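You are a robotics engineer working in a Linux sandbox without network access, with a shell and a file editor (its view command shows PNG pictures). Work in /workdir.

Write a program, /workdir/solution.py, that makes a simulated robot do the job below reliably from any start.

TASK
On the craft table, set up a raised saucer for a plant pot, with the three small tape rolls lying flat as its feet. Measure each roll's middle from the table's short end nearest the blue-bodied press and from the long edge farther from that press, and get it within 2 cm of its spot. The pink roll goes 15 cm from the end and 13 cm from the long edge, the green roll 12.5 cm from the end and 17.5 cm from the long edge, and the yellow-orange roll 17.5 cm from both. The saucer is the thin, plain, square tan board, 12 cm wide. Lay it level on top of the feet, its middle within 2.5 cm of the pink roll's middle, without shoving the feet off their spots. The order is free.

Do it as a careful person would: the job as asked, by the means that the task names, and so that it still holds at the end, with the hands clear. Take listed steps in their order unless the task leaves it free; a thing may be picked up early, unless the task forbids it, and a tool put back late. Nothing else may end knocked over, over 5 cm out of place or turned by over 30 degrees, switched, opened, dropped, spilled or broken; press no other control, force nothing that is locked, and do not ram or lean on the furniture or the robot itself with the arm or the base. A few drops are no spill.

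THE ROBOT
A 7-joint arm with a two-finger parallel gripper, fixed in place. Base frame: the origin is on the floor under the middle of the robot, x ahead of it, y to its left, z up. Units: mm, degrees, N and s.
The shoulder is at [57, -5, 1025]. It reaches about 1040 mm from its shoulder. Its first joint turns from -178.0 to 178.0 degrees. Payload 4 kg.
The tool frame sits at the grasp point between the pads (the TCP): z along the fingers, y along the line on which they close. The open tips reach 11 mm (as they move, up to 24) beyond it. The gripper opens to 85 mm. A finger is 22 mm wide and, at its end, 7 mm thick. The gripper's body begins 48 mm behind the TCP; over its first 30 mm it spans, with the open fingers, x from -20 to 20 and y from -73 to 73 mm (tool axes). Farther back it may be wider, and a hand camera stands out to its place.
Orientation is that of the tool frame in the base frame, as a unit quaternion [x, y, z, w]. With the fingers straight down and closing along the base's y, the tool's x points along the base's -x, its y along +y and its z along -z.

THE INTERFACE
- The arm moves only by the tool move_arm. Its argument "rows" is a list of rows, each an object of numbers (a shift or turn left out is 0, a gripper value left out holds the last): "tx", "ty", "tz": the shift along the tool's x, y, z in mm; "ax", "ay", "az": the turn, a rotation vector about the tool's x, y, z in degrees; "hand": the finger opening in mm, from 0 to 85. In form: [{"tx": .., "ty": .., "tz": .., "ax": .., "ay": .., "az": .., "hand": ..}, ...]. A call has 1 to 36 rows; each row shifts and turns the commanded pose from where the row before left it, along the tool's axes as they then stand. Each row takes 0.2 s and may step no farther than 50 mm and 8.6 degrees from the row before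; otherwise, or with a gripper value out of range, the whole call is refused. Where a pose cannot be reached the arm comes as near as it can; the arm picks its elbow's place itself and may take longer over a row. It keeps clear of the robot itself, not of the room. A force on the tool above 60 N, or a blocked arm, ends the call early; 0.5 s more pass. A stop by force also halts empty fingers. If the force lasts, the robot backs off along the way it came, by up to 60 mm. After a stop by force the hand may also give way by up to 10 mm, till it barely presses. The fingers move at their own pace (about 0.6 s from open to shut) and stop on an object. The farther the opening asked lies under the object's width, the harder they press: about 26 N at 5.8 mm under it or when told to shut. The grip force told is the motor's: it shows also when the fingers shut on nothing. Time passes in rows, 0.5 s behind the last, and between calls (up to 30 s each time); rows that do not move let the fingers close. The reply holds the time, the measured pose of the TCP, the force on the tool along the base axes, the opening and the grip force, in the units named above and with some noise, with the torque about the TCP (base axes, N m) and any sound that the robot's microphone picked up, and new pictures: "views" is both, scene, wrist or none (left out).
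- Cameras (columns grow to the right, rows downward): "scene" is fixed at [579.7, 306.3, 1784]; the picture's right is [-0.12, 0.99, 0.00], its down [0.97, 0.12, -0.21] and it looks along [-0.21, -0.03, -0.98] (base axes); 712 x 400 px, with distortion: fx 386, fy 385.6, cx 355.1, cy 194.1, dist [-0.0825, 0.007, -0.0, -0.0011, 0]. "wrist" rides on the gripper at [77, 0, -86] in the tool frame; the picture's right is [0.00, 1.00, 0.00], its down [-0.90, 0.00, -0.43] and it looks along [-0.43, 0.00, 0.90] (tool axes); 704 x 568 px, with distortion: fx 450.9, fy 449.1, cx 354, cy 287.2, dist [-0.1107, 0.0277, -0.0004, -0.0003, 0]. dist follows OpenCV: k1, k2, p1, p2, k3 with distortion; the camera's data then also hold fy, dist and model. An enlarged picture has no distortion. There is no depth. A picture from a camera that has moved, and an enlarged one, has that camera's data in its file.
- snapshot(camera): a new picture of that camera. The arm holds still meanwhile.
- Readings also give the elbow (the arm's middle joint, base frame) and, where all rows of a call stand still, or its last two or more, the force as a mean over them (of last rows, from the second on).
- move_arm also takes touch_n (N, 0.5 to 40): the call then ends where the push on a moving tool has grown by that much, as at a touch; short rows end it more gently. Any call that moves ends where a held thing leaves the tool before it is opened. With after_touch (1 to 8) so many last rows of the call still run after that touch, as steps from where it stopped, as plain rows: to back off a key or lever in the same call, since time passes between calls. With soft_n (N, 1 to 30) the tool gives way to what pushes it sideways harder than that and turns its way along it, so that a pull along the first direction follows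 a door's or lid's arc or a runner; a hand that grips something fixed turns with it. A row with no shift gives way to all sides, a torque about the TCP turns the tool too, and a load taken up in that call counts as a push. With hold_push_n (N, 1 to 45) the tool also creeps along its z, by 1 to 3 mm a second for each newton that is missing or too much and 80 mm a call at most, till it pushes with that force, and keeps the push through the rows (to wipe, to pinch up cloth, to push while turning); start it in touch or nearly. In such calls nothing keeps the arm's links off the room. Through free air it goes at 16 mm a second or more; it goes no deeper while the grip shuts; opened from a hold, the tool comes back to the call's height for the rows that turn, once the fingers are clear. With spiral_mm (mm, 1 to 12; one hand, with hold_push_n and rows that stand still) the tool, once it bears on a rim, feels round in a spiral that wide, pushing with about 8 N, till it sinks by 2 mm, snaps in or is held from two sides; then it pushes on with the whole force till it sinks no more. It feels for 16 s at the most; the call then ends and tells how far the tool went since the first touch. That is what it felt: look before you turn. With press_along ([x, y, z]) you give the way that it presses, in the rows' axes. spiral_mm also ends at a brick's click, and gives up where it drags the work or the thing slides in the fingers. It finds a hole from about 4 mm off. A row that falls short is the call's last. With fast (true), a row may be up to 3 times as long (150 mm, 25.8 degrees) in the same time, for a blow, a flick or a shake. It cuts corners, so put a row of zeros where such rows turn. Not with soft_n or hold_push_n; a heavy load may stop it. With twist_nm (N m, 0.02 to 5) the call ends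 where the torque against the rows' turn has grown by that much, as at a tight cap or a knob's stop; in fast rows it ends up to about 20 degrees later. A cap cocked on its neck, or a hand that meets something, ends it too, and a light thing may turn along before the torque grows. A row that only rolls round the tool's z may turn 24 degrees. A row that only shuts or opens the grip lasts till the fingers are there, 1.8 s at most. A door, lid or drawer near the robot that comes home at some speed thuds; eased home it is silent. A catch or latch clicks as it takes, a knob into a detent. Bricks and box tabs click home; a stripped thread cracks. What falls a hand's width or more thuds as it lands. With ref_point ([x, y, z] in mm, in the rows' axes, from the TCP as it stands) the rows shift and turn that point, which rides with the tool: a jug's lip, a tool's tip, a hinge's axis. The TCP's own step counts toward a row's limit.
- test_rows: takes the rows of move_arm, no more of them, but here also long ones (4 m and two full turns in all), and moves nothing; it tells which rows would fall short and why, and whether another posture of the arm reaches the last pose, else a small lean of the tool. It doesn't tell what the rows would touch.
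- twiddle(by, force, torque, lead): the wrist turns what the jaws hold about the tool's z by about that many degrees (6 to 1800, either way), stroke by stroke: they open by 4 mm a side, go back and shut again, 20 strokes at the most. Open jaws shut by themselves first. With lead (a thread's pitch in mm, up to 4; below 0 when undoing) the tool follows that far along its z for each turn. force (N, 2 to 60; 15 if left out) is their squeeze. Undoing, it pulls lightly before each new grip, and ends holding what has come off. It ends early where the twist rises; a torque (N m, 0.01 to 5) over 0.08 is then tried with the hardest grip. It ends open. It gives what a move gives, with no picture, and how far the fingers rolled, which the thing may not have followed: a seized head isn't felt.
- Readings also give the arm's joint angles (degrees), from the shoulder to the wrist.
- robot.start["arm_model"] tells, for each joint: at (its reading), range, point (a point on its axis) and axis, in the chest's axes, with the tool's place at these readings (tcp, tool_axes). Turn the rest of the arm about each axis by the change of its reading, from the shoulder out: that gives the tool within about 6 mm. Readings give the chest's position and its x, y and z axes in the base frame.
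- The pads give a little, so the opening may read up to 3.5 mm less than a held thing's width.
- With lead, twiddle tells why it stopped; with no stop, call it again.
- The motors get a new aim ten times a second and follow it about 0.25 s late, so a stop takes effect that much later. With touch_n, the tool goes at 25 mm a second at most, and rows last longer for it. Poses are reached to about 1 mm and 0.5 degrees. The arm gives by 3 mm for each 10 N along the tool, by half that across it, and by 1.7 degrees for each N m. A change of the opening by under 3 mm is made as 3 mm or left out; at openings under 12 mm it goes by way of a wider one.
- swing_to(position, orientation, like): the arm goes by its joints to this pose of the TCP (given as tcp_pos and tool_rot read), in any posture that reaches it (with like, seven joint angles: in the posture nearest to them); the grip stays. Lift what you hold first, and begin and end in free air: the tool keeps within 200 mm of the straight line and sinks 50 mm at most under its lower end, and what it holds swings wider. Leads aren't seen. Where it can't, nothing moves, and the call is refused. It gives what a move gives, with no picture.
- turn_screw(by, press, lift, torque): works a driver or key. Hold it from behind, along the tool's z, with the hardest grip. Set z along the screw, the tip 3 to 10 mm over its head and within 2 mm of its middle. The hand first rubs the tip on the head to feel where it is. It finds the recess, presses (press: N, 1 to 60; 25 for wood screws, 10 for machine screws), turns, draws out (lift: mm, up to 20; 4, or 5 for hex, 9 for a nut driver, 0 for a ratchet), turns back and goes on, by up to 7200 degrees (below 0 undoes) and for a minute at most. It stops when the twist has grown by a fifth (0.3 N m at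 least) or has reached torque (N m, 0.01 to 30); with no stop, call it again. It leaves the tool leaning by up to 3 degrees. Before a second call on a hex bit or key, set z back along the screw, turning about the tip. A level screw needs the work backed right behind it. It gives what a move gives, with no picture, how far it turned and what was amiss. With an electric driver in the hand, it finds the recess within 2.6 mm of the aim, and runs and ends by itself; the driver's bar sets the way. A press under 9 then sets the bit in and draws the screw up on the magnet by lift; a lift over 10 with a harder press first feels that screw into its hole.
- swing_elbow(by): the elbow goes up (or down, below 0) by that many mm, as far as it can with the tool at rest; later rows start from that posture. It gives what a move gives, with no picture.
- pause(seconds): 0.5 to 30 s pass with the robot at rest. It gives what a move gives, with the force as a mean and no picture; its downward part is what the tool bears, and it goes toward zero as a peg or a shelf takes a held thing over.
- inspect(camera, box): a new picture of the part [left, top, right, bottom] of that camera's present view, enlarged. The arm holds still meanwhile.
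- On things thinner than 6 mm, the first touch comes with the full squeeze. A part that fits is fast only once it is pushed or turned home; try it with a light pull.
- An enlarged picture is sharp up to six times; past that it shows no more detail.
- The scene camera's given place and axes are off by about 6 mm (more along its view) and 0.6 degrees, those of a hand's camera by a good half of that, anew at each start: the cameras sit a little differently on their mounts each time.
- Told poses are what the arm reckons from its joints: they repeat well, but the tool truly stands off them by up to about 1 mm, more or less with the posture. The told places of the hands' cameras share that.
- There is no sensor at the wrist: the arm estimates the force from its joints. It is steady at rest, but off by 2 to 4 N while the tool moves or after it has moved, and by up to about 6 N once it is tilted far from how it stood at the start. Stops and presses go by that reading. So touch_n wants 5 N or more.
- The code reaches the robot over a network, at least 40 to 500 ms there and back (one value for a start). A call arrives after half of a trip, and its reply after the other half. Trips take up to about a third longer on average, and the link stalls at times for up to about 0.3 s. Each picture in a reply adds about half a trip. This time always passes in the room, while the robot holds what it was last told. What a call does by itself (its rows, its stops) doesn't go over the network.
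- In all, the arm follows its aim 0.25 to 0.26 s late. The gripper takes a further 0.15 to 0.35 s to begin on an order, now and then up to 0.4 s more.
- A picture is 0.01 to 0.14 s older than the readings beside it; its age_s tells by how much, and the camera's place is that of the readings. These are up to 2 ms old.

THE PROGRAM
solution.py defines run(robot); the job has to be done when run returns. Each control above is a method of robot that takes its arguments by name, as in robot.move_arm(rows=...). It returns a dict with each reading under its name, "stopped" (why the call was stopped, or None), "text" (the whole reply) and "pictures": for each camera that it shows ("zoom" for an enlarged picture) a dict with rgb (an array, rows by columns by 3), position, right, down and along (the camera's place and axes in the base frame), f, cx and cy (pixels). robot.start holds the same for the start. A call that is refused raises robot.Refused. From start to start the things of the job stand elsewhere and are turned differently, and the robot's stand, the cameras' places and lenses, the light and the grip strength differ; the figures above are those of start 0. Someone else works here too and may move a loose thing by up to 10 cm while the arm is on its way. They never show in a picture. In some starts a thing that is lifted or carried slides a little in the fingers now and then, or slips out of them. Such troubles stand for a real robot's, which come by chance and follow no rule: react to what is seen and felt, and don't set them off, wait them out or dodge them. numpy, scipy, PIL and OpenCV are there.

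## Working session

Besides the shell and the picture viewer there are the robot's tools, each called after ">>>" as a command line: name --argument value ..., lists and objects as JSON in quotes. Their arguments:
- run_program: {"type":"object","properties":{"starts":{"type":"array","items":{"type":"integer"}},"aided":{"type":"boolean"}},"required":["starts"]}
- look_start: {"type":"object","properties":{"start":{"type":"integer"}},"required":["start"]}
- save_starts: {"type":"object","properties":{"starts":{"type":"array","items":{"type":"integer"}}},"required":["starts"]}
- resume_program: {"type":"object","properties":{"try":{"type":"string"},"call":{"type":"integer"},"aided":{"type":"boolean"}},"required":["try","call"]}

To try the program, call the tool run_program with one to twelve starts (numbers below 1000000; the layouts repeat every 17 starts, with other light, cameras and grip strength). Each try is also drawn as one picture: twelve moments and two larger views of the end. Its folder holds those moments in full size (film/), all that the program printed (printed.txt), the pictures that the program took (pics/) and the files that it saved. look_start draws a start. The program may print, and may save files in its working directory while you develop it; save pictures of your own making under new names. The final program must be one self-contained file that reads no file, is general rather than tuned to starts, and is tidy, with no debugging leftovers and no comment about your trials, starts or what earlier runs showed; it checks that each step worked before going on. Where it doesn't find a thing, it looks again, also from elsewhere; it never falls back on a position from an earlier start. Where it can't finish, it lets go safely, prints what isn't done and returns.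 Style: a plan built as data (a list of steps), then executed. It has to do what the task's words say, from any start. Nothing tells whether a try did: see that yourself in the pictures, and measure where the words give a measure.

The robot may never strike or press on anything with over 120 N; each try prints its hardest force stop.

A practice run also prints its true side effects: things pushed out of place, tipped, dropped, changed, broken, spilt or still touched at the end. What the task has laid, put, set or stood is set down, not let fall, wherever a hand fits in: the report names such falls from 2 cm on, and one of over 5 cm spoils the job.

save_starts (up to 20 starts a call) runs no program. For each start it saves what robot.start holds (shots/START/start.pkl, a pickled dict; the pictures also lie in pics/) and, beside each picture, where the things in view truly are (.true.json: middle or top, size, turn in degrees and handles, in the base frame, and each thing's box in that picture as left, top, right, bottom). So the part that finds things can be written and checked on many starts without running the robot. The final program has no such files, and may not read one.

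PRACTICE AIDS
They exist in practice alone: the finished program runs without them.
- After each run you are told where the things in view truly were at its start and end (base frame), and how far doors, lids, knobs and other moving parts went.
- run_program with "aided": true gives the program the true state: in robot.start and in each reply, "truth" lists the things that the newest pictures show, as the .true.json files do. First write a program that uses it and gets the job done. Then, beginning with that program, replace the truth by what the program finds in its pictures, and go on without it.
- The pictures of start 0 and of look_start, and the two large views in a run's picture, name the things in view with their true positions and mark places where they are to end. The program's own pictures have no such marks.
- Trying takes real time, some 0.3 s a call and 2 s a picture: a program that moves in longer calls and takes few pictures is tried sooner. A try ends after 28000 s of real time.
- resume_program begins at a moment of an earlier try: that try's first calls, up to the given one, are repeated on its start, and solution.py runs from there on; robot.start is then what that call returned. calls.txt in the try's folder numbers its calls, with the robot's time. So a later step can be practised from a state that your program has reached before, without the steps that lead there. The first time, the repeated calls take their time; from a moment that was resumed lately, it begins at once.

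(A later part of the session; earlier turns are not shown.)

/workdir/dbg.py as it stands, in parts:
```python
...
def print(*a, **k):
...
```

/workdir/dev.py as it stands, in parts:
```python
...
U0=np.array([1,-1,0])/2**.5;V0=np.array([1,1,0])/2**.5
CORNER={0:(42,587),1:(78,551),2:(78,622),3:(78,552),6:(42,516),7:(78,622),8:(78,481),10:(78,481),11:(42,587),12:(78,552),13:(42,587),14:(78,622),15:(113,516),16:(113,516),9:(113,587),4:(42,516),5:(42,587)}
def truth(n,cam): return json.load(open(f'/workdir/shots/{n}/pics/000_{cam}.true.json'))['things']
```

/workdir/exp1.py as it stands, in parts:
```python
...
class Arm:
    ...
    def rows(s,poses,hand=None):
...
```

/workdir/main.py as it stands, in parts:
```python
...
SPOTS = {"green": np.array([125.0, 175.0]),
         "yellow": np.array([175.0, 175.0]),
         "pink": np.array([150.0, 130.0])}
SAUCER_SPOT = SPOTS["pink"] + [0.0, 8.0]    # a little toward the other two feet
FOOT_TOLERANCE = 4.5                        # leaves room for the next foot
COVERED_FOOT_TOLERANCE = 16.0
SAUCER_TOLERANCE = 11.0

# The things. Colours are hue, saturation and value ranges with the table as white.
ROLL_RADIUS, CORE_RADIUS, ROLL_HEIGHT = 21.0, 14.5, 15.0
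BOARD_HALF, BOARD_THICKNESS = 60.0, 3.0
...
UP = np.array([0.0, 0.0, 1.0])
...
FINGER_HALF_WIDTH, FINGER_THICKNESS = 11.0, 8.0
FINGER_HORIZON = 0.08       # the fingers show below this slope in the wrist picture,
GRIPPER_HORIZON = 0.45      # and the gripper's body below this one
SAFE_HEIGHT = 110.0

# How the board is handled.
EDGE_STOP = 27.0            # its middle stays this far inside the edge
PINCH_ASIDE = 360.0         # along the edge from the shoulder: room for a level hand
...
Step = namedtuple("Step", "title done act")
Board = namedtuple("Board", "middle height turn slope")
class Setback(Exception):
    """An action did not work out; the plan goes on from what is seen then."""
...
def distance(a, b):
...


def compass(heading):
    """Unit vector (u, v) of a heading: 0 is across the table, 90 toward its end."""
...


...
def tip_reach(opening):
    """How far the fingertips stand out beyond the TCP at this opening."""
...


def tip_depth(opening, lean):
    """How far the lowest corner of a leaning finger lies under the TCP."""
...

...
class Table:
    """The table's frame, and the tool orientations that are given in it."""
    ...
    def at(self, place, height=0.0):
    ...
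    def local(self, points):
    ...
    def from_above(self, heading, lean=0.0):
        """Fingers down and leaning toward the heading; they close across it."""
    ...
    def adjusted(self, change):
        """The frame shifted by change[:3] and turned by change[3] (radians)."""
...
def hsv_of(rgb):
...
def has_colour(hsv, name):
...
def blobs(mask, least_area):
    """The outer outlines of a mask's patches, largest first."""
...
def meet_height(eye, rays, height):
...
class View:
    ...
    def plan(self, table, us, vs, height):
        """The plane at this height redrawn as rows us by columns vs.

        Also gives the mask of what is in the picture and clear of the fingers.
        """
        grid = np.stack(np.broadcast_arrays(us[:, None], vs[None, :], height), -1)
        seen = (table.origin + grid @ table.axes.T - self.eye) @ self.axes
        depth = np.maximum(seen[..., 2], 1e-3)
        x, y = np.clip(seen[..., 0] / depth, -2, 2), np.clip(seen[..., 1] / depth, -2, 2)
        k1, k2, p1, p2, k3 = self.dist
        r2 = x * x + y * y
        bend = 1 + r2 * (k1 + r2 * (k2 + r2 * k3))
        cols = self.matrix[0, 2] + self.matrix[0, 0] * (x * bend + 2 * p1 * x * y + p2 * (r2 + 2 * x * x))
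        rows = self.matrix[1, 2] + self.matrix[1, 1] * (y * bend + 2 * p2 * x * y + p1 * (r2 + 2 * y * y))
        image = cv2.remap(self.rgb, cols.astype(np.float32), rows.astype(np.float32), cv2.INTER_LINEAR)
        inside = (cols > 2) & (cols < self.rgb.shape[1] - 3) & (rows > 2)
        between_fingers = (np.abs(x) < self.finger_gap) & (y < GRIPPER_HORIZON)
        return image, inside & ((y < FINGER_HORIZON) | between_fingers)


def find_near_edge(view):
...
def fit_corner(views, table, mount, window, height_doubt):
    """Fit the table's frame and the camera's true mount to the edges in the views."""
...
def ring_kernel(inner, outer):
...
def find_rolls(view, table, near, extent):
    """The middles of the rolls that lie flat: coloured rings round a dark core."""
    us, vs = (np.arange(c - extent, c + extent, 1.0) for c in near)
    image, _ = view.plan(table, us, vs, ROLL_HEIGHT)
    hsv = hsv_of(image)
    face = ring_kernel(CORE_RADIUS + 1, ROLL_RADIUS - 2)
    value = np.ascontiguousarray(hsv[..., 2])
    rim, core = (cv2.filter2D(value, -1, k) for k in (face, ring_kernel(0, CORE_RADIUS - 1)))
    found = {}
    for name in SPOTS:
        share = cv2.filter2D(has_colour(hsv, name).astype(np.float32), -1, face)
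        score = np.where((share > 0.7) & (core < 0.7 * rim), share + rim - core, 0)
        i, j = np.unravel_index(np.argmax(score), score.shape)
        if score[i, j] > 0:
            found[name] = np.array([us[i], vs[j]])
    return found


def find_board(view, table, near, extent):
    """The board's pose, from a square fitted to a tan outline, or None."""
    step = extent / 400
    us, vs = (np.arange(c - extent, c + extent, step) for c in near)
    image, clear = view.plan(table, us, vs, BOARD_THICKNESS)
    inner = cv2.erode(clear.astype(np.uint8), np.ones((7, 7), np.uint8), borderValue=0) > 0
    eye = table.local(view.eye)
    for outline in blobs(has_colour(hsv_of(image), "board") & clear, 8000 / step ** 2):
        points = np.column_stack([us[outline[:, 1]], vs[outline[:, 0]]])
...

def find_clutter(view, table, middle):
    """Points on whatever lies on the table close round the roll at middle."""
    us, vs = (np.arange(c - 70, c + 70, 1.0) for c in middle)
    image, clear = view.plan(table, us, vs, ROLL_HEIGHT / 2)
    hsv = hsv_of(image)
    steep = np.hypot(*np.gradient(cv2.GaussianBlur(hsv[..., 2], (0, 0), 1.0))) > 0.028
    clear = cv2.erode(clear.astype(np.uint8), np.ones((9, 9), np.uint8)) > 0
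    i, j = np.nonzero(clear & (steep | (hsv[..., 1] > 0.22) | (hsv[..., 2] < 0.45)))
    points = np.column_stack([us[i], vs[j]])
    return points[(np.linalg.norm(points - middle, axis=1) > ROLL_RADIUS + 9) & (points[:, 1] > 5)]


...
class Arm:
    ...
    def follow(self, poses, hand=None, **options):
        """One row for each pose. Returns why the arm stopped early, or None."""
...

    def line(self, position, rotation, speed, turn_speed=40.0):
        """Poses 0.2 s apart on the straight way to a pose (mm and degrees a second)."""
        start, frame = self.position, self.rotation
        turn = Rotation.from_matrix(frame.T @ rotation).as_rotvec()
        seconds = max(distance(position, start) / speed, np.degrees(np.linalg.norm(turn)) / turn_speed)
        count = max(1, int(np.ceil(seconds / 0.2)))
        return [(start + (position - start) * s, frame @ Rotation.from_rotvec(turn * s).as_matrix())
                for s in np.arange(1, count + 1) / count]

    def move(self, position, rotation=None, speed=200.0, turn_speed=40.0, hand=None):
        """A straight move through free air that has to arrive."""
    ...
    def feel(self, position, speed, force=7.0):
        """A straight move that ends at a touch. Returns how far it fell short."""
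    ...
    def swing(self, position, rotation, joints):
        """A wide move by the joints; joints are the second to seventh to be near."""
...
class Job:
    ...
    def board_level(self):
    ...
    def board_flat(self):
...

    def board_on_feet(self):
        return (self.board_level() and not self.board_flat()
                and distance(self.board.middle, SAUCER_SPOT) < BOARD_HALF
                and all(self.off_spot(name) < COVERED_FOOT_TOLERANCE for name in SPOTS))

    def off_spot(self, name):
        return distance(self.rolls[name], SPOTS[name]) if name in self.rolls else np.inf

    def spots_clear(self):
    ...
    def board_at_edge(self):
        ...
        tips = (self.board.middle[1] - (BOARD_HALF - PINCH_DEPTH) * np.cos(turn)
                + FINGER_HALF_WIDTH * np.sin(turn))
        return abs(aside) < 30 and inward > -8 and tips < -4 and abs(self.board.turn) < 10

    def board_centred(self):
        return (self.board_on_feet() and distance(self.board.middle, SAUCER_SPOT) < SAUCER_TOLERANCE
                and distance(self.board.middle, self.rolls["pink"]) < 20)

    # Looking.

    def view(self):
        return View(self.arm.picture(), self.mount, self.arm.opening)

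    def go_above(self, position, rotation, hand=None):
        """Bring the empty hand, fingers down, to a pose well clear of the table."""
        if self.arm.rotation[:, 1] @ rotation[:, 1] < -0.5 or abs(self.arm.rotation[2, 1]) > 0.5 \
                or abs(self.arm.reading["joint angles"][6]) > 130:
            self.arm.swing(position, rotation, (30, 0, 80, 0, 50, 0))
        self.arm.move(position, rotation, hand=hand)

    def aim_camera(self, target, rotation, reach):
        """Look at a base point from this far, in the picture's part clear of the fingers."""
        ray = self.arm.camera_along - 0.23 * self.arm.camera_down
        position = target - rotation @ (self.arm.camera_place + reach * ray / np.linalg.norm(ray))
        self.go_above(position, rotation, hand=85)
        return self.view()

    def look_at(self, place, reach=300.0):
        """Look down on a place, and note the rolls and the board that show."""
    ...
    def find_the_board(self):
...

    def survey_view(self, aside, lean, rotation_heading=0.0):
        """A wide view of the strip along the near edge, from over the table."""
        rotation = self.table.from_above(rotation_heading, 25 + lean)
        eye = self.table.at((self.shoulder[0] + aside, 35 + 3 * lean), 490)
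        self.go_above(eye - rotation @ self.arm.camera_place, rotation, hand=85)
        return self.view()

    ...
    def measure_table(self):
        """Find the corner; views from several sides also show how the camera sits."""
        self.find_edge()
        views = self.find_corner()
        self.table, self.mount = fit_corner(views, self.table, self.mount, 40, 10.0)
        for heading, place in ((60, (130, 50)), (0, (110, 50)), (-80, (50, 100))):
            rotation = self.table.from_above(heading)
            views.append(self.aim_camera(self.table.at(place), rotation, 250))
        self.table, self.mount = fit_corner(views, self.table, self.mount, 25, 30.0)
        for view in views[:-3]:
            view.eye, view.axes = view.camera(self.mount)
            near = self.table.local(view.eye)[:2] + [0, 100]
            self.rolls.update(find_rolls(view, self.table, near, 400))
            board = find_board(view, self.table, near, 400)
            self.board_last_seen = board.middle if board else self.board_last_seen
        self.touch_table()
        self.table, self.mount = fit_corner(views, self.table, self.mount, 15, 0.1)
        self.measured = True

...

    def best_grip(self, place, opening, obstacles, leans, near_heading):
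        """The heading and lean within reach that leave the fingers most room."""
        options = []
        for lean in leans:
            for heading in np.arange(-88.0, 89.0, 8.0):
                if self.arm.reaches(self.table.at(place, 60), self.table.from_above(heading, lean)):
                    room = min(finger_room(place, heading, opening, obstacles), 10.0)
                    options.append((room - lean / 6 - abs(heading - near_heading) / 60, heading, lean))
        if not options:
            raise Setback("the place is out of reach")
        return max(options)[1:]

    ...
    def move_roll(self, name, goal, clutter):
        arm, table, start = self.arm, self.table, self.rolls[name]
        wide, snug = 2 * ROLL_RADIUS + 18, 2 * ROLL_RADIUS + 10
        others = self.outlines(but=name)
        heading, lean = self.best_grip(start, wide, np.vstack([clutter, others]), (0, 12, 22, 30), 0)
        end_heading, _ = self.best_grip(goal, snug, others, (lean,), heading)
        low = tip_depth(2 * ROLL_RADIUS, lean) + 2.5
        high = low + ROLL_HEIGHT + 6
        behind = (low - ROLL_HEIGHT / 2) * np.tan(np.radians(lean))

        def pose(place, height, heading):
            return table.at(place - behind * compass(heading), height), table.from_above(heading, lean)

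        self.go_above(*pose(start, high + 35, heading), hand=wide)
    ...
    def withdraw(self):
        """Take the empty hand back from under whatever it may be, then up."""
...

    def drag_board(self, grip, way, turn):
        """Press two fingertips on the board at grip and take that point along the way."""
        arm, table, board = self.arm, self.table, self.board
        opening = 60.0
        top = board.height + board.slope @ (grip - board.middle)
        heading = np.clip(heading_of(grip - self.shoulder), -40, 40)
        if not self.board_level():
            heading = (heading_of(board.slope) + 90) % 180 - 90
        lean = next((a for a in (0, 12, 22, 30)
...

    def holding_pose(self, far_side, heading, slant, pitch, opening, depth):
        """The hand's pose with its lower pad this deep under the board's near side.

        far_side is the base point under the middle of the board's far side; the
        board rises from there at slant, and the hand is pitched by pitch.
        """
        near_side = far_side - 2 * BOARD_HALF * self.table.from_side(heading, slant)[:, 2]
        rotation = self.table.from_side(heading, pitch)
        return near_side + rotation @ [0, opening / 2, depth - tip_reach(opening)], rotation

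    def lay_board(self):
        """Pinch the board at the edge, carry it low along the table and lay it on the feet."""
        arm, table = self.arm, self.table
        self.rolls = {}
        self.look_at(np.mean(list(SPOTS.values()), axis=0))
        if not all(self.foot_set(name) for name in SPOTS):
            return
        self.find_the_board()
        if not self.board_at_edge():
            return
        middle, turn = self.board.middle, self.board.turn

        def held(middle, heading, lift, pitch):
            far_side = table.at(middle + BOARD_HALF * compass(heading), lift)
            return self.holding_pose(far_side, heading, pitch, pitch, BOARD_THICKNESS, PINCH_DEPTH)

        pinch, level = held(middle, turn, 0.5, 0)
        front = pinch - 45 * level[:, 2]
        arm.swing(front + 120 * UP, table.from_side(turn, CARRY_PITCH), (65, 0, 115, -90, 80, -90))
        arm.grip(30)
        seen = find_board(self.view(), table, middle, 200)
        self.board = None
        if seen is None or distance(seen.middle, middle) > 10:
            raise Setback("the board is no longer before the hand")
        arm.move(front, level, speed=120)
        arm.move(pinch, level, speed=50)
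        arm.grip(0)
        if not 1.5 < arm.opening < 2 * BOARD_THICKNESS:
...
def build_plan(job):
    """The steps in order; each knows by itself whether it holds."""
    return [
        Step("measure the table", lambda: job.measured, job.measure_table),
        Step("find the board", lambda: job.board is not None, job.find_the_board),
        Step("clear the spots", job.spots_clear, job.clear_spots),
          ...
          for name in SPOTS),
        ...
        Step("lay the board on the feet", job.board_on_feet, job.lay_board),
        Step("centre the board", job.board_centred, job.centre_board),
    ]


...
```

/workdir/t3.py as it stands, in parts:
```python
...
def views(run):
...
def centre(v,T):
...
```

```bash
cd /workdir && sed -i 's/4:(42,516)/4:(78,481)/' dev.py && cat > cov.py <<'E'
import numpy as np, itertools, main as M
from scipy.spatial.transform import Rotation as R
T=M.Table([0,0,0],[1,0,0],[0,1,0])
CAM=np.array([[0,1,0],[-0.9,0,-0.43],[-0.43,0,0.9]]).T; CAM/=np.linalg.norm(CAM,axis=0)
def view(h,lean,place,reach):
    rot=T.from_above(h,lean); ax=rot@CAM; ray=ax[:,2]-0.23*ax[:,1]; ray/=np.linalg.norm(ray)
    return T.at(place)-reach*ray,ax
def wide(u):
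    return np.array([u,35,490.]),T.from_above(0,25)@CAM
def J(v):
    eye,ax=v; rows=[]
    for a in (0,1):
        s=np.arange(25,1200 if a else 800,5.); P=np.zeros((len(s),3)); P[:,1-a]=s
        c=(P-eye)@ax; x,y=c[:,0]/c[:,2],c[:,1]/c[:,2]
        ok=(c[:,2]>0)&(abs(x)<.75)&(y>-.6)&((y<.03)|((abs(x)<.22)&(y<.4)))
        if ok.sum()<5: continue
        rays=c[ok]
        def f(p):
            e=eye+ax@p[:3]; A=ax@R.from_rotvec(p[3:6]).as_matrix(); fr=T.adjusted(p[6:])
            q=M.meet_height(e,rays@A.T,fr.origin[2]); return fr.local(q)[:,a]*400/np.linalg.norm(q-e,axis=1)
        rows.append(np.array([(f(np.eye(10)[i]*1e-5)-f(np.zeros(10)))/1e-5 for i in range(10)]).T)
    return np.vstack(rows) if rows else np.zeros((0,10))
prior=np.diag([1/4]*3+[1/.007]*3+[0,0,1/.1,0]); 
N=np.diag(np.array([.5]*3+[.001]*3)**2); P0=np.diag(np.array([2.5,2.5,4,.0035,.0035,.0035,0,0,0,0])**2)
def score(Js):
    H=sum(j.T@j for j in Js)+prior.T@prior; Hi=np.linalg.inv(H)
    C=sum(Hi@j.T@j[:,:6]@N@j[:,:6].T@j@Hi for j in Js)+Hi@prior.T@prior@P0@prior.T@prior@Hi
    return np.sqrt(np.diag(C))
base=[J(wide(720)),J(wide(220))]
cur=[J(view(60,0,(130,50),250)),J(view(0,0,(110,50),250)),J(view(-80,0,(50,100),250))]
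np.set_printoptions(precision=2,suppress=True)
s=score(base+cur); print(s[:3],np.degrees(s[3:6]),s[6:8])
c={}
for h in (-80,-40,0,40,80):
  for lean in (0,25):
    for reach in (200,260):
      for pl in itertools.product((30,70,110,150),(30,70,110,150)):
        v=view(h,lean,pl,reach)
        tcp=v[0]-T.from_above(h,lean)@[77,0,-86]
        if v[0][0]>15 and v[0][1]>15 and tcp[2]>85 and (lean==0 or h>=0): c[h,lean,pl,reach]=J(v)
def val(ks):
    s=score(base+[c[k] for k in ks]); return s[2]**2+s[6]**2+s[7]**2+s[0]**2+s[1]**2
for n in (3,4,5):
    ks=list(c)[:n]
    for it in range(3):
        for i in range(n): ks[i]=min(c,key=lambda k:val(ks[:i]+[k]+ks[i+1:]))
    s=score(base+[c[k] for k in ks]); print(ks,s[:3],np.degrees(s[3:6]),s[6:8])
E
python3 cov.py
```

```text
[1.12 4.5  6.92] [0.26 0.18 0.1 ] [3.95 3.3 ]
[(-80, 0, (70, 150), 200), (80, 25, (30, 30), 260), (-40, 0, (110, 30), 200)] [0.89 1.04 1.15] [0.21 0.15 0.11] [0.58 0.49]
[(-40, 0, (110, 30), 200), (80, 25, (30, 30), 260), (80, 0, (70, 150), 200), (-80, 0, (70, 150), 200)] [0.86 0.84 0.93] [0.18 0.15 0.12] [0.45 0.48]
[(80, 25, (30, 30), 260), (-40, 0, (30, 30), 200), (-80, 0, (150, 150), 200), (80, 0, (70, 150), 200), (-40, 0, (110, 30), 200)] [0.74 0.76 0.86] [0.15 0.13 0.12] [0.42 0.42]
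```

```bash
cd /workdir && python3 - <<'E'
s=open('cov.py').read()
s=s.replace("for lean in (0,25):","for lean in (-15,0,15,30):").replace("(lean==0 or h>=0)","np.linalg.norm(tcp-310*T.from_above(h,lean)[:,2]-[445,-440,265])<675")
open('cov.py','w').write(s)
E
python3 cov.py
```

```text
[1.12 4.5  6.92] [0.26 0.18 0.1 ] [3.95 3.3 ]
[(-80, 0, (30, 30), 200), (80, 15, (30, 30), 200), (-40, 30, (150, 150), 260)] [0.72 0.92 1.29] [0.19 0.13 0.09] [0.52 0.48]
[(80, 15, (30, 30), 200), (-40, -15, (150, 30), 200), (-80, -15, (30, 110), 200), (-40, -15, (150, 30), 200)] [0.8  0.76 1.02] [0.17 0.15 0.14] [0.49 0.42]
[(80, 15, (30, 30), 200), (80, 15, (30, 150), 200), (-80, -15, (30, 110), 200), (0, -15, (110, 30), 200), (-80, 0, (150, 30), 200)] [0.68 0.78 0.89] [0.17 0.13 0.11] [0.4  0.41]
```

```bash
cd /workdir && cp main.py main_v1.py && python3 - <<'E'
s=open('main.py').read()
def rep(a,b,n=1):
    global s
    assert s.count(a)==n,(s.count(a),a)
    s=s.replace(a,b)
def block(start,end,new):
    global s
    i=s.index(start); j=s.index(end,i)
    s=s[:i]+new+s[j:]

rep('''SAUCER_SPOT = SPOTS["pink"] + [0.0, 8.0]    # a little toward the other two feet
FOOT_TOLERANCE = 4.5                        # leaves room for the next foot
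COVERED_FOOT_TOLERANCE = 16.0
SAUCER_TOLERANCE = 11.0
''','''FEET_MIDDLE = np.mean(list(SPOTS.values()), axis=0)
SAUCER_SPOT = SPOTS["pink"] + [0.0, 6.0]    # a little toward the other two feet
FOOT_TOLERANCE = 4.5                        # leaves room for the next foot
COVERED_FOOT_TOLERANCE = 15.0
SAUCER_TOLERANCE = 20.0
''')
rep('''        inside = (cols > 2) & (cols < self.rgb.shape[1] - 3) & (rows > 2)
        between_fingers = (np.abs(x) < self.finger_gap) & (y < GRIPPER_HORIZON)
        return image, inside & ((y < FINGER_HORIZON) | between_fingers)
''','''        inside = (cols > 2) & (cols < self.rgb.shape[1] - 3) & (rows > 2)
        beside = np.abs(x) - self.finger_gap
        horizon = np.where(beside < 0, GRIPPER_HORIZON, FINGER_HORIZON + np.clip(beside - 0.22, 0, 0.22))
        return image, inside & (y < horizon)
''')
rep('''    image, _ = view.plan(table, us, vs, ROLL_HEIGHT)
    hsv = hsv_of(image)
    face = ring_kernel(CORE_RADIUS + 1, ROLL_RADIUS - 2)
    value = np.ascontiguousarray(hsv[..., 2])
''','''    image, clear = view.plan(table, us, vs, ROLL_HEIGHT)
    hsv = hsv_of(image)
    face = ring_kernel(CORE_RADIUS + 1, ROLL_RADIUS - 2)
    value = np.where(clear, hsv[..., 2], 1).astype(np.float32)
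''')
rep("cv2.filter2D(has_colour(hsv, name).astype(np.float32), -1, face)","cv2.filter2D((has_colour(hsv, name) & clear).astype(np.float32), -1, face)")
block("def find_board(","def find_clutter(",'''def fit_square(eye, points, guess):
    """The board whose rim, seen from eye, runs through these points, or None.

    guess is the middle (u, v), the height and the turn in radians.
    """
    def on_board(x):
        axes = (Rotation.from_rotvec([x[5], -x[4], 0.0]) * Rotation.from_rotvec(x[3] * UP)).as_matrix()
        return meet_height((eye - x[:3]) @ axes, (points - eye) @ axes, 0.0)[:, :2]

    def misses(x):
        return np.abs(on_board(x)).max(1) - BOARD_HALF

    x = np.append(guess, [0.0, 0.0])
    for scatter in (5.0, 2.0, 0.7):
        x = least_squares(lambda x: np.append(misses(x), 10 * x[4:]), x, loss="cauchy",
                          f_scale=scatter, x_scale=[1, 1, 4, 0.02, 0.05, 0.05]).x
    hits = on_board(x)[np.abs(misses(x)) < 1.8]
    sectors = np.unique(np.degrees(np.arctan2(hits[:, 1], hits[:, 0])) // 10)
    if len(sectors) < 27 or not -10 < x[2] < 45:
        return None
    return Board(x[:2], x[2], (np.degrees(x[3]) + 45) % 90 - 45, x[4:])


def find_board(view, table, near, extent):
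    """The board's pose, from a square fitted to a tan outline, or None."""
    step = extent / 500
    us, vs = (np.arange(c - extent, c + extent, step) for c in near)
    image, clear = view.plan(table, us, vs, BOARD_THICKNESS)
    inner = cv2.erode(clear.astype(np.uint8), np.ones((7, 7), np.uint8), borderValue=0) > 0
    for outline in blobs(has_colour(hsv_of(image), "board") & clear, 8000 / step ** 2):
        j, i = outline.T
        points = np.column_stack([us[i], vs[j], np.full(len(i), BOARD_THICKNESS)])
        rim = points[inner[i, j]][::3]
        if len(rim) < 50:
            continue
        runs = rim[6:] - rim[:-6]
        turn = np.angle(np.sum((runs[:, 0] + 1j * runs[:, 1]) ** 4 / np.sum(runs ** 2, axis=1) ** 2)) / 4
        board = fit_square(table.local(view.eye), rim, [*points.mean(0), turn])
        if board:
            return board
    return None


def board_in_place(view, table, board):
    """Whether the board's colour fills its known outline, as far as the view shows."""
    us, vs = (np.arange(c - 80, c + 80, 2.0) for c in board.middle)
    image, clear = view.plan(table, us, vs, board.height)
    offset = np.stack(np.meshgrid(us, vs, indexing="ij"), -1) - board.middle
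    out = np.maximum(*(np.abs(offset @ compass(board.turn + a)) for a in (0, 90)))
    return has_colour(hsv_of(image), "board")[clear & (out < BOARD_HALF - 6)].mean() > 0.95


''')
block("    def board_on_feet(","    def off_spot(",'''    def board_on_feet(self):
        return (self.board_level() and not self.board_flat()
                and all(self.off_spot(name) < COVERED_FOOT_TOLERANCE for name in SPOTS)
                and distance(self.board.middle, self.rolls["pink"]) < SAUCER_TOLERANCE)

''')
block("    def board_centred(","    # Looking.","")
block("    def go_above(","    def aim_camera(",'''    def go_above(self, position, rotation, hand=None):
        """Bring the empty hand, fingers down and elbow up, to a pose clear of the table."""
        joints = self.arm.reading["joint angles"]
        if max(abs(joints[2]), abs(joints[4])) > 60 or abs(joints[6]) > 130:
            headroom = max(0.0, SAFE_HEIGHT + 60 - self.table.local(position)[2])
            self.arm.swing(position + headroom * UP, rotation, HAND_DOWN_JOINTS)
        self.arm.move(position, rotation, hand=hand)

''')
rep('''SAFE_HEIGHT = 110.0
''','''SAFE_HEIGHT = 110.0
HAND_DOWN_JOINTS = (30, 0, 80, 0, 50, 0)
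HAND_LEVEL_JOINTS = (65, 0, 115, -90, 80, -90)
''')
rep('''rotation,
                               (10, 0, 80, 0, 50, 0))''','''rotation,
                               HAND_DOWN_JOINTS)''')
rep("(65, 0, 115, -90, 80, -90))\n        arm.grip","HAND_LEVEL_JOINTS)\n        arm.grip")
rep('''    def survey_view(self, aside, lean, rotation_heading=0.0):''','''    def survey_view(self, aside, lean):''')
rep("from_above(rotation_heading, 25 + lean)","from_above(0, 25 + lean)")
rep('''        for heading, place in ((60, (130, 50)), (0, (110, 50)), (-80, (50, 100))):
            rotation = self.table.from_above(heading)
            views.append(self.aim_camera(self.table.at(place), rotation, 250))
        self.table, self.mount = fit_corner(views, self.table, self.mount, 25, 30.0)
        for view in views[:-3]:
''','''        for heading, lean, place in CORNER_VIEWS:
            rotation = self.table.from_above(heading, lean)
            views.append(self.aim_camera(self.table.at(place), rotation, 210))
        self.table, self.mount = fit_corner(views, self.table, self.mount, 25, 30.0)
        for view in views[:-len(CORNER_VIEWS)]:
''')
rep('''
# How the board is handled.''','''
# Heading, lean and aim of the close views that fix the corner and the camera's mount.
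CORNER_VIEWS = ((80, 15, (30, 30)), (20, 15, (90, 60)), (-40, -15, (150, 30)), (-80, -15, (30, 110)))

# How the board is handled.''')
block("    def drag_board(","    def holding_pose(",'''    def drag_board(self, grip, heading, way, turn):
        """Press two fingertips on the board at grip and take that point along the way."""
        arm, table, board, flat = self.arm, self.table, self.board, self.board_flat()
        opening = 60.0
        heading, lean = self.best_grip(grip, opening, [], heading)
        angle = np.radians(lean)
        behind = tip_reach(opening) * np.sin(angle) - FINGER_HALF_WIDTH * np.cos(angle) * (lean > 0)
        low = BOARD_THICKNESS + tip_depth(opening, lean)

        def pose(place, height, heading):
            return table.at(place - behind * compass(heading), height), table.from_above(heading, lean)

        self.board = None
        self.go_above(*pose(grip, low + 70, heading), hand=opening)
        arm.move(*pose(grip, low + ROLL_HEIGHT + (5 if flat else 15), heading), speed=100)
        if not arm.feel(pose(grip, low - 10, heading)[0], speed=12, force=6):
            raise Setback("the fingers did not meet the board")
        if flat and not board_in_place(self.view(), table, board):
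            raise Setback("the board is no longer under the hand")
        lengths = np.cumsum([distance(a, b) for a, b in zip([grip] + way, way)])
        for place, length in zip(way, lengths):
            height = table.local(arm.position)[2]
            poses = arm.line(*pose(place, height, heading + turn * length / lengths[-1]), 45, 15)
            stopped = arm.follow(poses, hold_push_n=8, press_along=(-UP @ arm.rotation).tolist())
            self.board_last_seen = board.middle + place - grip
            if stopped:
                raise Setback(stopped)
        arm.follow(arm.line(arm.position + 15 * UP, arm.rotation, 40))
        self.withdraw()
        self.find_the_board()

    def slide_board_to_edge(self):
        """Slide the board, turning it square, till its near side juts over the edge."""
        self.find_the_board()
        if self.board_at_edge() or not self.board_flat():
            return
        inward, turn = 22.0, -self.board.turn
        grip = self.board.middle + inward * compass(self.board.turn)
        way = [self.pinch_place + [0, inward]]
        if distance(grip, way[0]) < 2 * abs(turn):
            way.insert(0, way[0] + [0, 50])
        self.drag_board(grip, -turn, way, turn)

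    def clear_spots(self):
        """Draw a board that lies amiss on or near the feet back onto the bare table."""
        self.find_the_board()
        if self.spots_clear():
            return
        outward = self.board.middle - FEET_MIDDLE + [40, 0]
        side = max(self.board.turn + np.arange(0, 360, 90), key=lambda a: outward @ compass(a))
        grip = self.board.middle + (BOARD_HALF - 15) * compass(side)
        goal = np.array([FEET_MIDDLE[0] + 5 * BOARD_HALF, SAUCER_SPOT[1]])
        self.drag_board(grip, side % 180 - 180 * (side % 180 > 90), [goal], 0.0)
        self.look_at(FEET_MIDDLE)

''')
rep("def best_grip(self, place, opening, obstacles, leans, near_heading):","def best_grip(self, place, opening, obstacles, near_heading, leans=(0, 12, 22, 30)):")
rep("np.vstack([clutter, others]), (0, 12, 22, 30), 0)","np.vstack([clutter, others]), 0)")
rep("self.best_grip(goal, snug, others, (lean,), heading)","self.best_grip(goal, snug, others, heading, (lean,))")
rep("self.look_at(np.mean(list(SPOTS.values()), axis=0))","self.look_at(FEET_MIDDLE)")
rep('''        Step("centre the board", job.board_centred, job.centre_board),
''','')
open('main.py','w').write(s)
E
cat > t5.py <<'E'
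from t3 import *
import main_v1 as M1
from multiprocessing import Pool
def do(run):
    out=[run]
    for f,v,T in views(run):
        if 'CHECK' in os.environ and not f.endswith(os.environ['CHECK']): continue
        c=centre(v,T); t=time.time(); b=M.find_board(v,T,c,210); t=time.time()-t
        r=M.find_rolls(v,T,c,210); r1=M1.find_rolls(v,T,c,210); b1=M1.find_board(v,T,c,210)
        fb=lambda b:b and (b.middle.round(1).tolist(),round(float(b.height),1),round(float(b.turn),1),np.degrees(b.slope).round(1).tolist())
        if b or b1 or set(r)!=set(r1): out.append(f'  {f[-13:-10]} {fb(b)} {"" if bool(b)==bool(b1) else "OLD "+str(fb(b1))} {t:.2f} '+(f'ROLLS {list(r)} old {r1}' if set(r)!=set(r1) else ''))
    return '\n'.join(out)
if __name__=='__main__':
    with Pool(4) as p:
        for o in p.map(do,sys.argv[1:]): print(o)
E
nproc; python3 t5.py runs/010_start{1,3,4,5,8}
```

```text
2
runs/010_start1
  000 None  0.37 ROLLS [] old {'green': array([428.8,  43.8])}
  001 None  0.13 ROLLS [] old {'green': array([428.7,  43.8])}
  007 ([696.2, 175.4], 0.0, 30.6, [-0.2, 0.1])  0.15 
  011 None  0.17 ROLLS ['yellow'] old {'green': array([223.6, 347.3]), 'yellow': array([362.6, 255.3])}
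  029 ([695.9, 174.0], 3.0, 30.6, [-0.2, -0.1])  0.12 
  068 ([696.4, 174.0], 3.5, 30.6, [-0.0, -0.1])  0.16 
  088 ([695.8, 174.3], 3.3, 30.6, [-0.1, -0.2])  0.15 
  091 ([695.8, 174.4], 4.2, 30.6, [0.1, 0.1])  0.21 
  100 ([759.2, 30.0], 3.6, 0.7, [0.4, -0.4])  0.18 
  105 ([758.9, 29.9], 3.5, 0.7, [0.5, -0.6])  0.18 
  109 ([760.2, 30.4], 2.8, 0.7, [-0.2, 0.1])  0.15 
  129 ([150.6, 138.1], 19.4, -38.2, [-0.0, 0.2]) OLD None 0.17 
  131 ([150.5, 138.3], 18.9, -38.2, [0.7, 0.0])  0.16 
  133 ([150.7, 137.8], 19.4, -38.3, [-0.1, 0.3])  0.18 
runs/010_start3
  007 ([811.4, 80.6], -5.4, 31.6, [-0.0, -0.1])  0.15 
  011 None  0.12 ROLLS ['yellow'] old {'green': array([229.8, 347.1]), 'yellow': array([372.8, 169.1])}
  029 ([811.4, 79.5], -3.3, 31.6, [-0.3, -0.2])  0.19 
  032 ([812.0, 79.2], -3.2, 31.6, [-0.4, -0.2])  0.16 ROLLS ['green', 'pink'] old {'green': array([642.8, 184.7]), 'yellow': array([854.8,  73.7]), 'pink': array([548.8, 119.7])}
  050 ([811.1, 79.8], -3.4, 31.5, [-0.3, -0.0])  0.17 
  052 ([811.8, 80.7], -5.4, 31.6, [-0.3, -0.2])  0.15 
  103 ([811.3, 79.6], -3.7, 31.6, [-0.4, -0.2])  0.16 
  105 ([810.9, 78.2], -2.5, 31.6, [-0.1, -0.0])  0.15 
  114 ([755.5, 27.8], -3.3, 0.8, [0.2, -0.0])  0.15 
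  119 ([755.6, 28.0], -3.6, 0.8, [0.6, 0.0])  0.15 
  123 ([755.7, 36.2], 1.7, 0.8, [-0.3, 0.0])  0.16 
  142 ([148.8, 140.9], 12.4, -37.5, [0.1, -0.2])  0.08 
runs/010_start4
  007 ([708.9, 210.3], -1.1, 3.1, [-0.0, 0.4])  0.16 
  010 None  0.16 ROLLS ['yellow'] old {'green': array([258.1, 344.8]), 'yellow': array([280.1, 229.8])}
  027 ([708.6, 208.5], 1.7, 3.0, [-0.2, -0.0])  0.21 
  033 None  0.22 ROLLS ['green'] old {'green': array([467.5, 209.1]), 'pink': array([368.5, 149.1])}
  083 ([707.9, 208.7], 1.3, 3.1, [-0.1, 0.1])  0.18 
  085 ([707.7, 208.5], 2.0, 3.1, [-0.2, -0.2])  0.17 
  095 ([619.1, 9.5], 0.8, -0.4, [0.1, -0.1])  0.16 
  097 ([619.1, 9.6], 1.7, -0.3, [0.8, 0.0])  0.16 
  099 ([619.5, 9.6], 1.4, -0.4, [0.6, 0.2])  0.16 
  102 ([619.4, 9.8], 2.6, -0.3, [0.7, -0.2])  0.18 
  111 ([702.4, 29.3], 1.2, 0.2, [0.8, -0.4])  0.16 
  116 ([702.7, 29.0], 1.5, 0.2, [1.1, -0.0])  0.18 
  120 ([704.4, 31.3], 2.1, 0.1, [-0.0, -0.1])  0.23 
  139 ([148.2, 139.0], 17.9, -38.4, [-0.2, 0.0]) OLD None 0.08 
  142 ([148.3, 139.1], 17.7, -38.3, [-0.1, -0.0])  0.11 
  144 ([148.2, 139.1], 17.7, -38.4, [-0.2, 0.1])  0.08 
  148 ([148.0, 139.1], 17.9, -38.3, [-0.3, 0.1]) OLD None 0.08 
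  153 ([148.3, 139.0], 18.2, -38.4, [-0.1, 0.5])  0.11 
  155 ([148.2, 139.0], 17.6, -38.4, [-0.3, 0.1]) OLD None 0.17 
  164 ([148.0, 139.3], 17.5, -38.4, [0.1, -0.2])  0.10 
  166 ([148.1, 139.0], 17.9, -38.4, [-0.3, 0.1]) OLD None 0.09 
runs/010_start5
  008 ([886.6, 101.9], -0.4, -25.4, [0.1, 0.1])  0.16 
  013 None  0.21 ROLLS [] old {'yellow': array([281.8, 133.4])}
  029 ([886.3, 101.7], 3.5, -25.4, [-0.1, 0.2])  0.19 
  067 None  0.16 ROLLS ['pink'] old {'yellow': array([922.9,  80.1]), 'pink': array([723.9, 215.1])}
  081 ([885.9, 101.7], 3.1, -25.4, [-0.0, 0.0])  0.17 
  083 ([886.1, 102.2], 0.5, -25.4, [0.1, 0.2])  0.15 
  109 ([886.3, 101.6], 2.6, -25.4, [-0.1, 0.1])  0.17 
  112 ([886.3, 101.0], 3.9, -25.5, [-0.2, 0.2])  0.18 
  121 ([808.0, 27.4], 3.1, 0.0, [0.8, -0.7])  0.18 
  126 ([808.3, 27.8], 2.9, -0.1, [0.1, -0.7])  0.24 
  130 ([808.8, 28.4], 2.4, 0.1, [-0.1, -0.3])  0.19 
  149 ([149.1, 138.9], 19.4, -37.3, [-0.0, -0.2])  0.16 
runs/010_start8
  007 ([690.4, 243.1], -0.5, 1.3, [0.2, 0.6])  0.16 
  027 ([689.3, 241.4], 3.1, 1.3, [0.0, 0.3])  0.08 
  030 None  0.07 ROLLS ['green', 'pink'] old {'green': array([335.2, 157.7]), 'yellow': array([487.2,  58.7]), 'pink': array([477.2, 165.7])}
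  085 ([689.3, 241.6], 3.4, 1.3, [-0.1, 0.2])  0.08 
  088 ([689.2, 241.0], 4.1, 1.2, [-0.2, 0.1])  0.09 
  097 ([694.5, 41.4], 4.0, -0.4, [0.8, -0.3])  0.13 
  099 ([694.4, 40.8], 3.8, -0.3, [0.9, -0.4])  0.08 
  102 ([694.3, 41.2], 5.3, -0.3, [0.9, -0.3])  0.08 
  111 ([705.0, 28.3], 4.1, -0.3, [1.1, -0.1])  0.08 
  116 ([705.0, 28.4], 4.1, -0.2, [1.1, -0.4])  0.08 
  120 ([706.1, 28.4], 2.6, -0.2, [0.0, -0.2])  0.08 
  124 ([704.9, 28.3], 3.8, -0.3, [1.2, -0.2])  0.09 
  129 ([705.0, 28.4], 4.1, -0.3, [1.3, -0.2])  0.08 
  132 ([706.2, 28.8], 2.4, -0.1, [-0.1, -0.2])  0.08 
  136 ([705.1, 28.2], 3.9, -0.3, [1.0, -0.2])  0.07 
  141 ([705.2, 28.4], 3.7, -0.2, [1.0, -0.4])  0.07 
  144 ([706.3, 28.2], 2.6, -0.2, [0.0, -0.3])  0.08 
  148 ([705.1, 28.3], 3.7, -0.3, [1.1, -0.3])  0.13 
  152 ([705.1, 28.4], 3.9, -0.3, [1.1, -0.3])  0.09 
  156 ([706.1, 28.5], 2.8, -0.1, [-0.0, -0.2])  0.08 
  159 ([705.1, 28.2], 4.0, -0.3, [1.3, -0.2])  0.09 
  164 ([705.0, 28.3], 3.8, -0.2, [1.1, -0.5])  0.08 
  167 ([706.3, 28.4], 2.6, -0.2, [-0.0, -0.2])  0.08 
  171 ([705.1, 28.4], 3.9, -0.2, [1.1, -0.4])  0.09 
  175 ([705.0, 28.2], 4.0, -0.3, [1.1, -0.2])  0.09 
  179 ([706.2, 28.4], 2.5, -0.2, [-0.1, -0.2])  0.08 
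  182 ([705.0, 28.3], 4.0, -0.2, [1.1, -0.5])  0.08 
  187 ([705.0, 28.4], 3.7, -0.2, [1.1, -0.4])  0.11 
  190 ([706.3, 28.3], 2.9, -0.1, [-0.1, -0.2])  0.09 
  194 ([705.0, 28.2], 3.8, -0.3, [1.0, -0.2])  0.07 
  198 ([705.2, 28.4], 4.1, -0.3, [0.9, -0.3])  0.07 
  202 ([706.5, 28.8], 2.4, -0.2, [0.0, -0.1])  0.08 
```

```bash
cd /workdir && cat main.py dbg.py > solution.py && python3 -c "import ast;ast.parse(open('solution.py').read())" && python3 -m pyflakes main.py 2>&1 | head
```

```text
python3.13: No module named pyflakes
```

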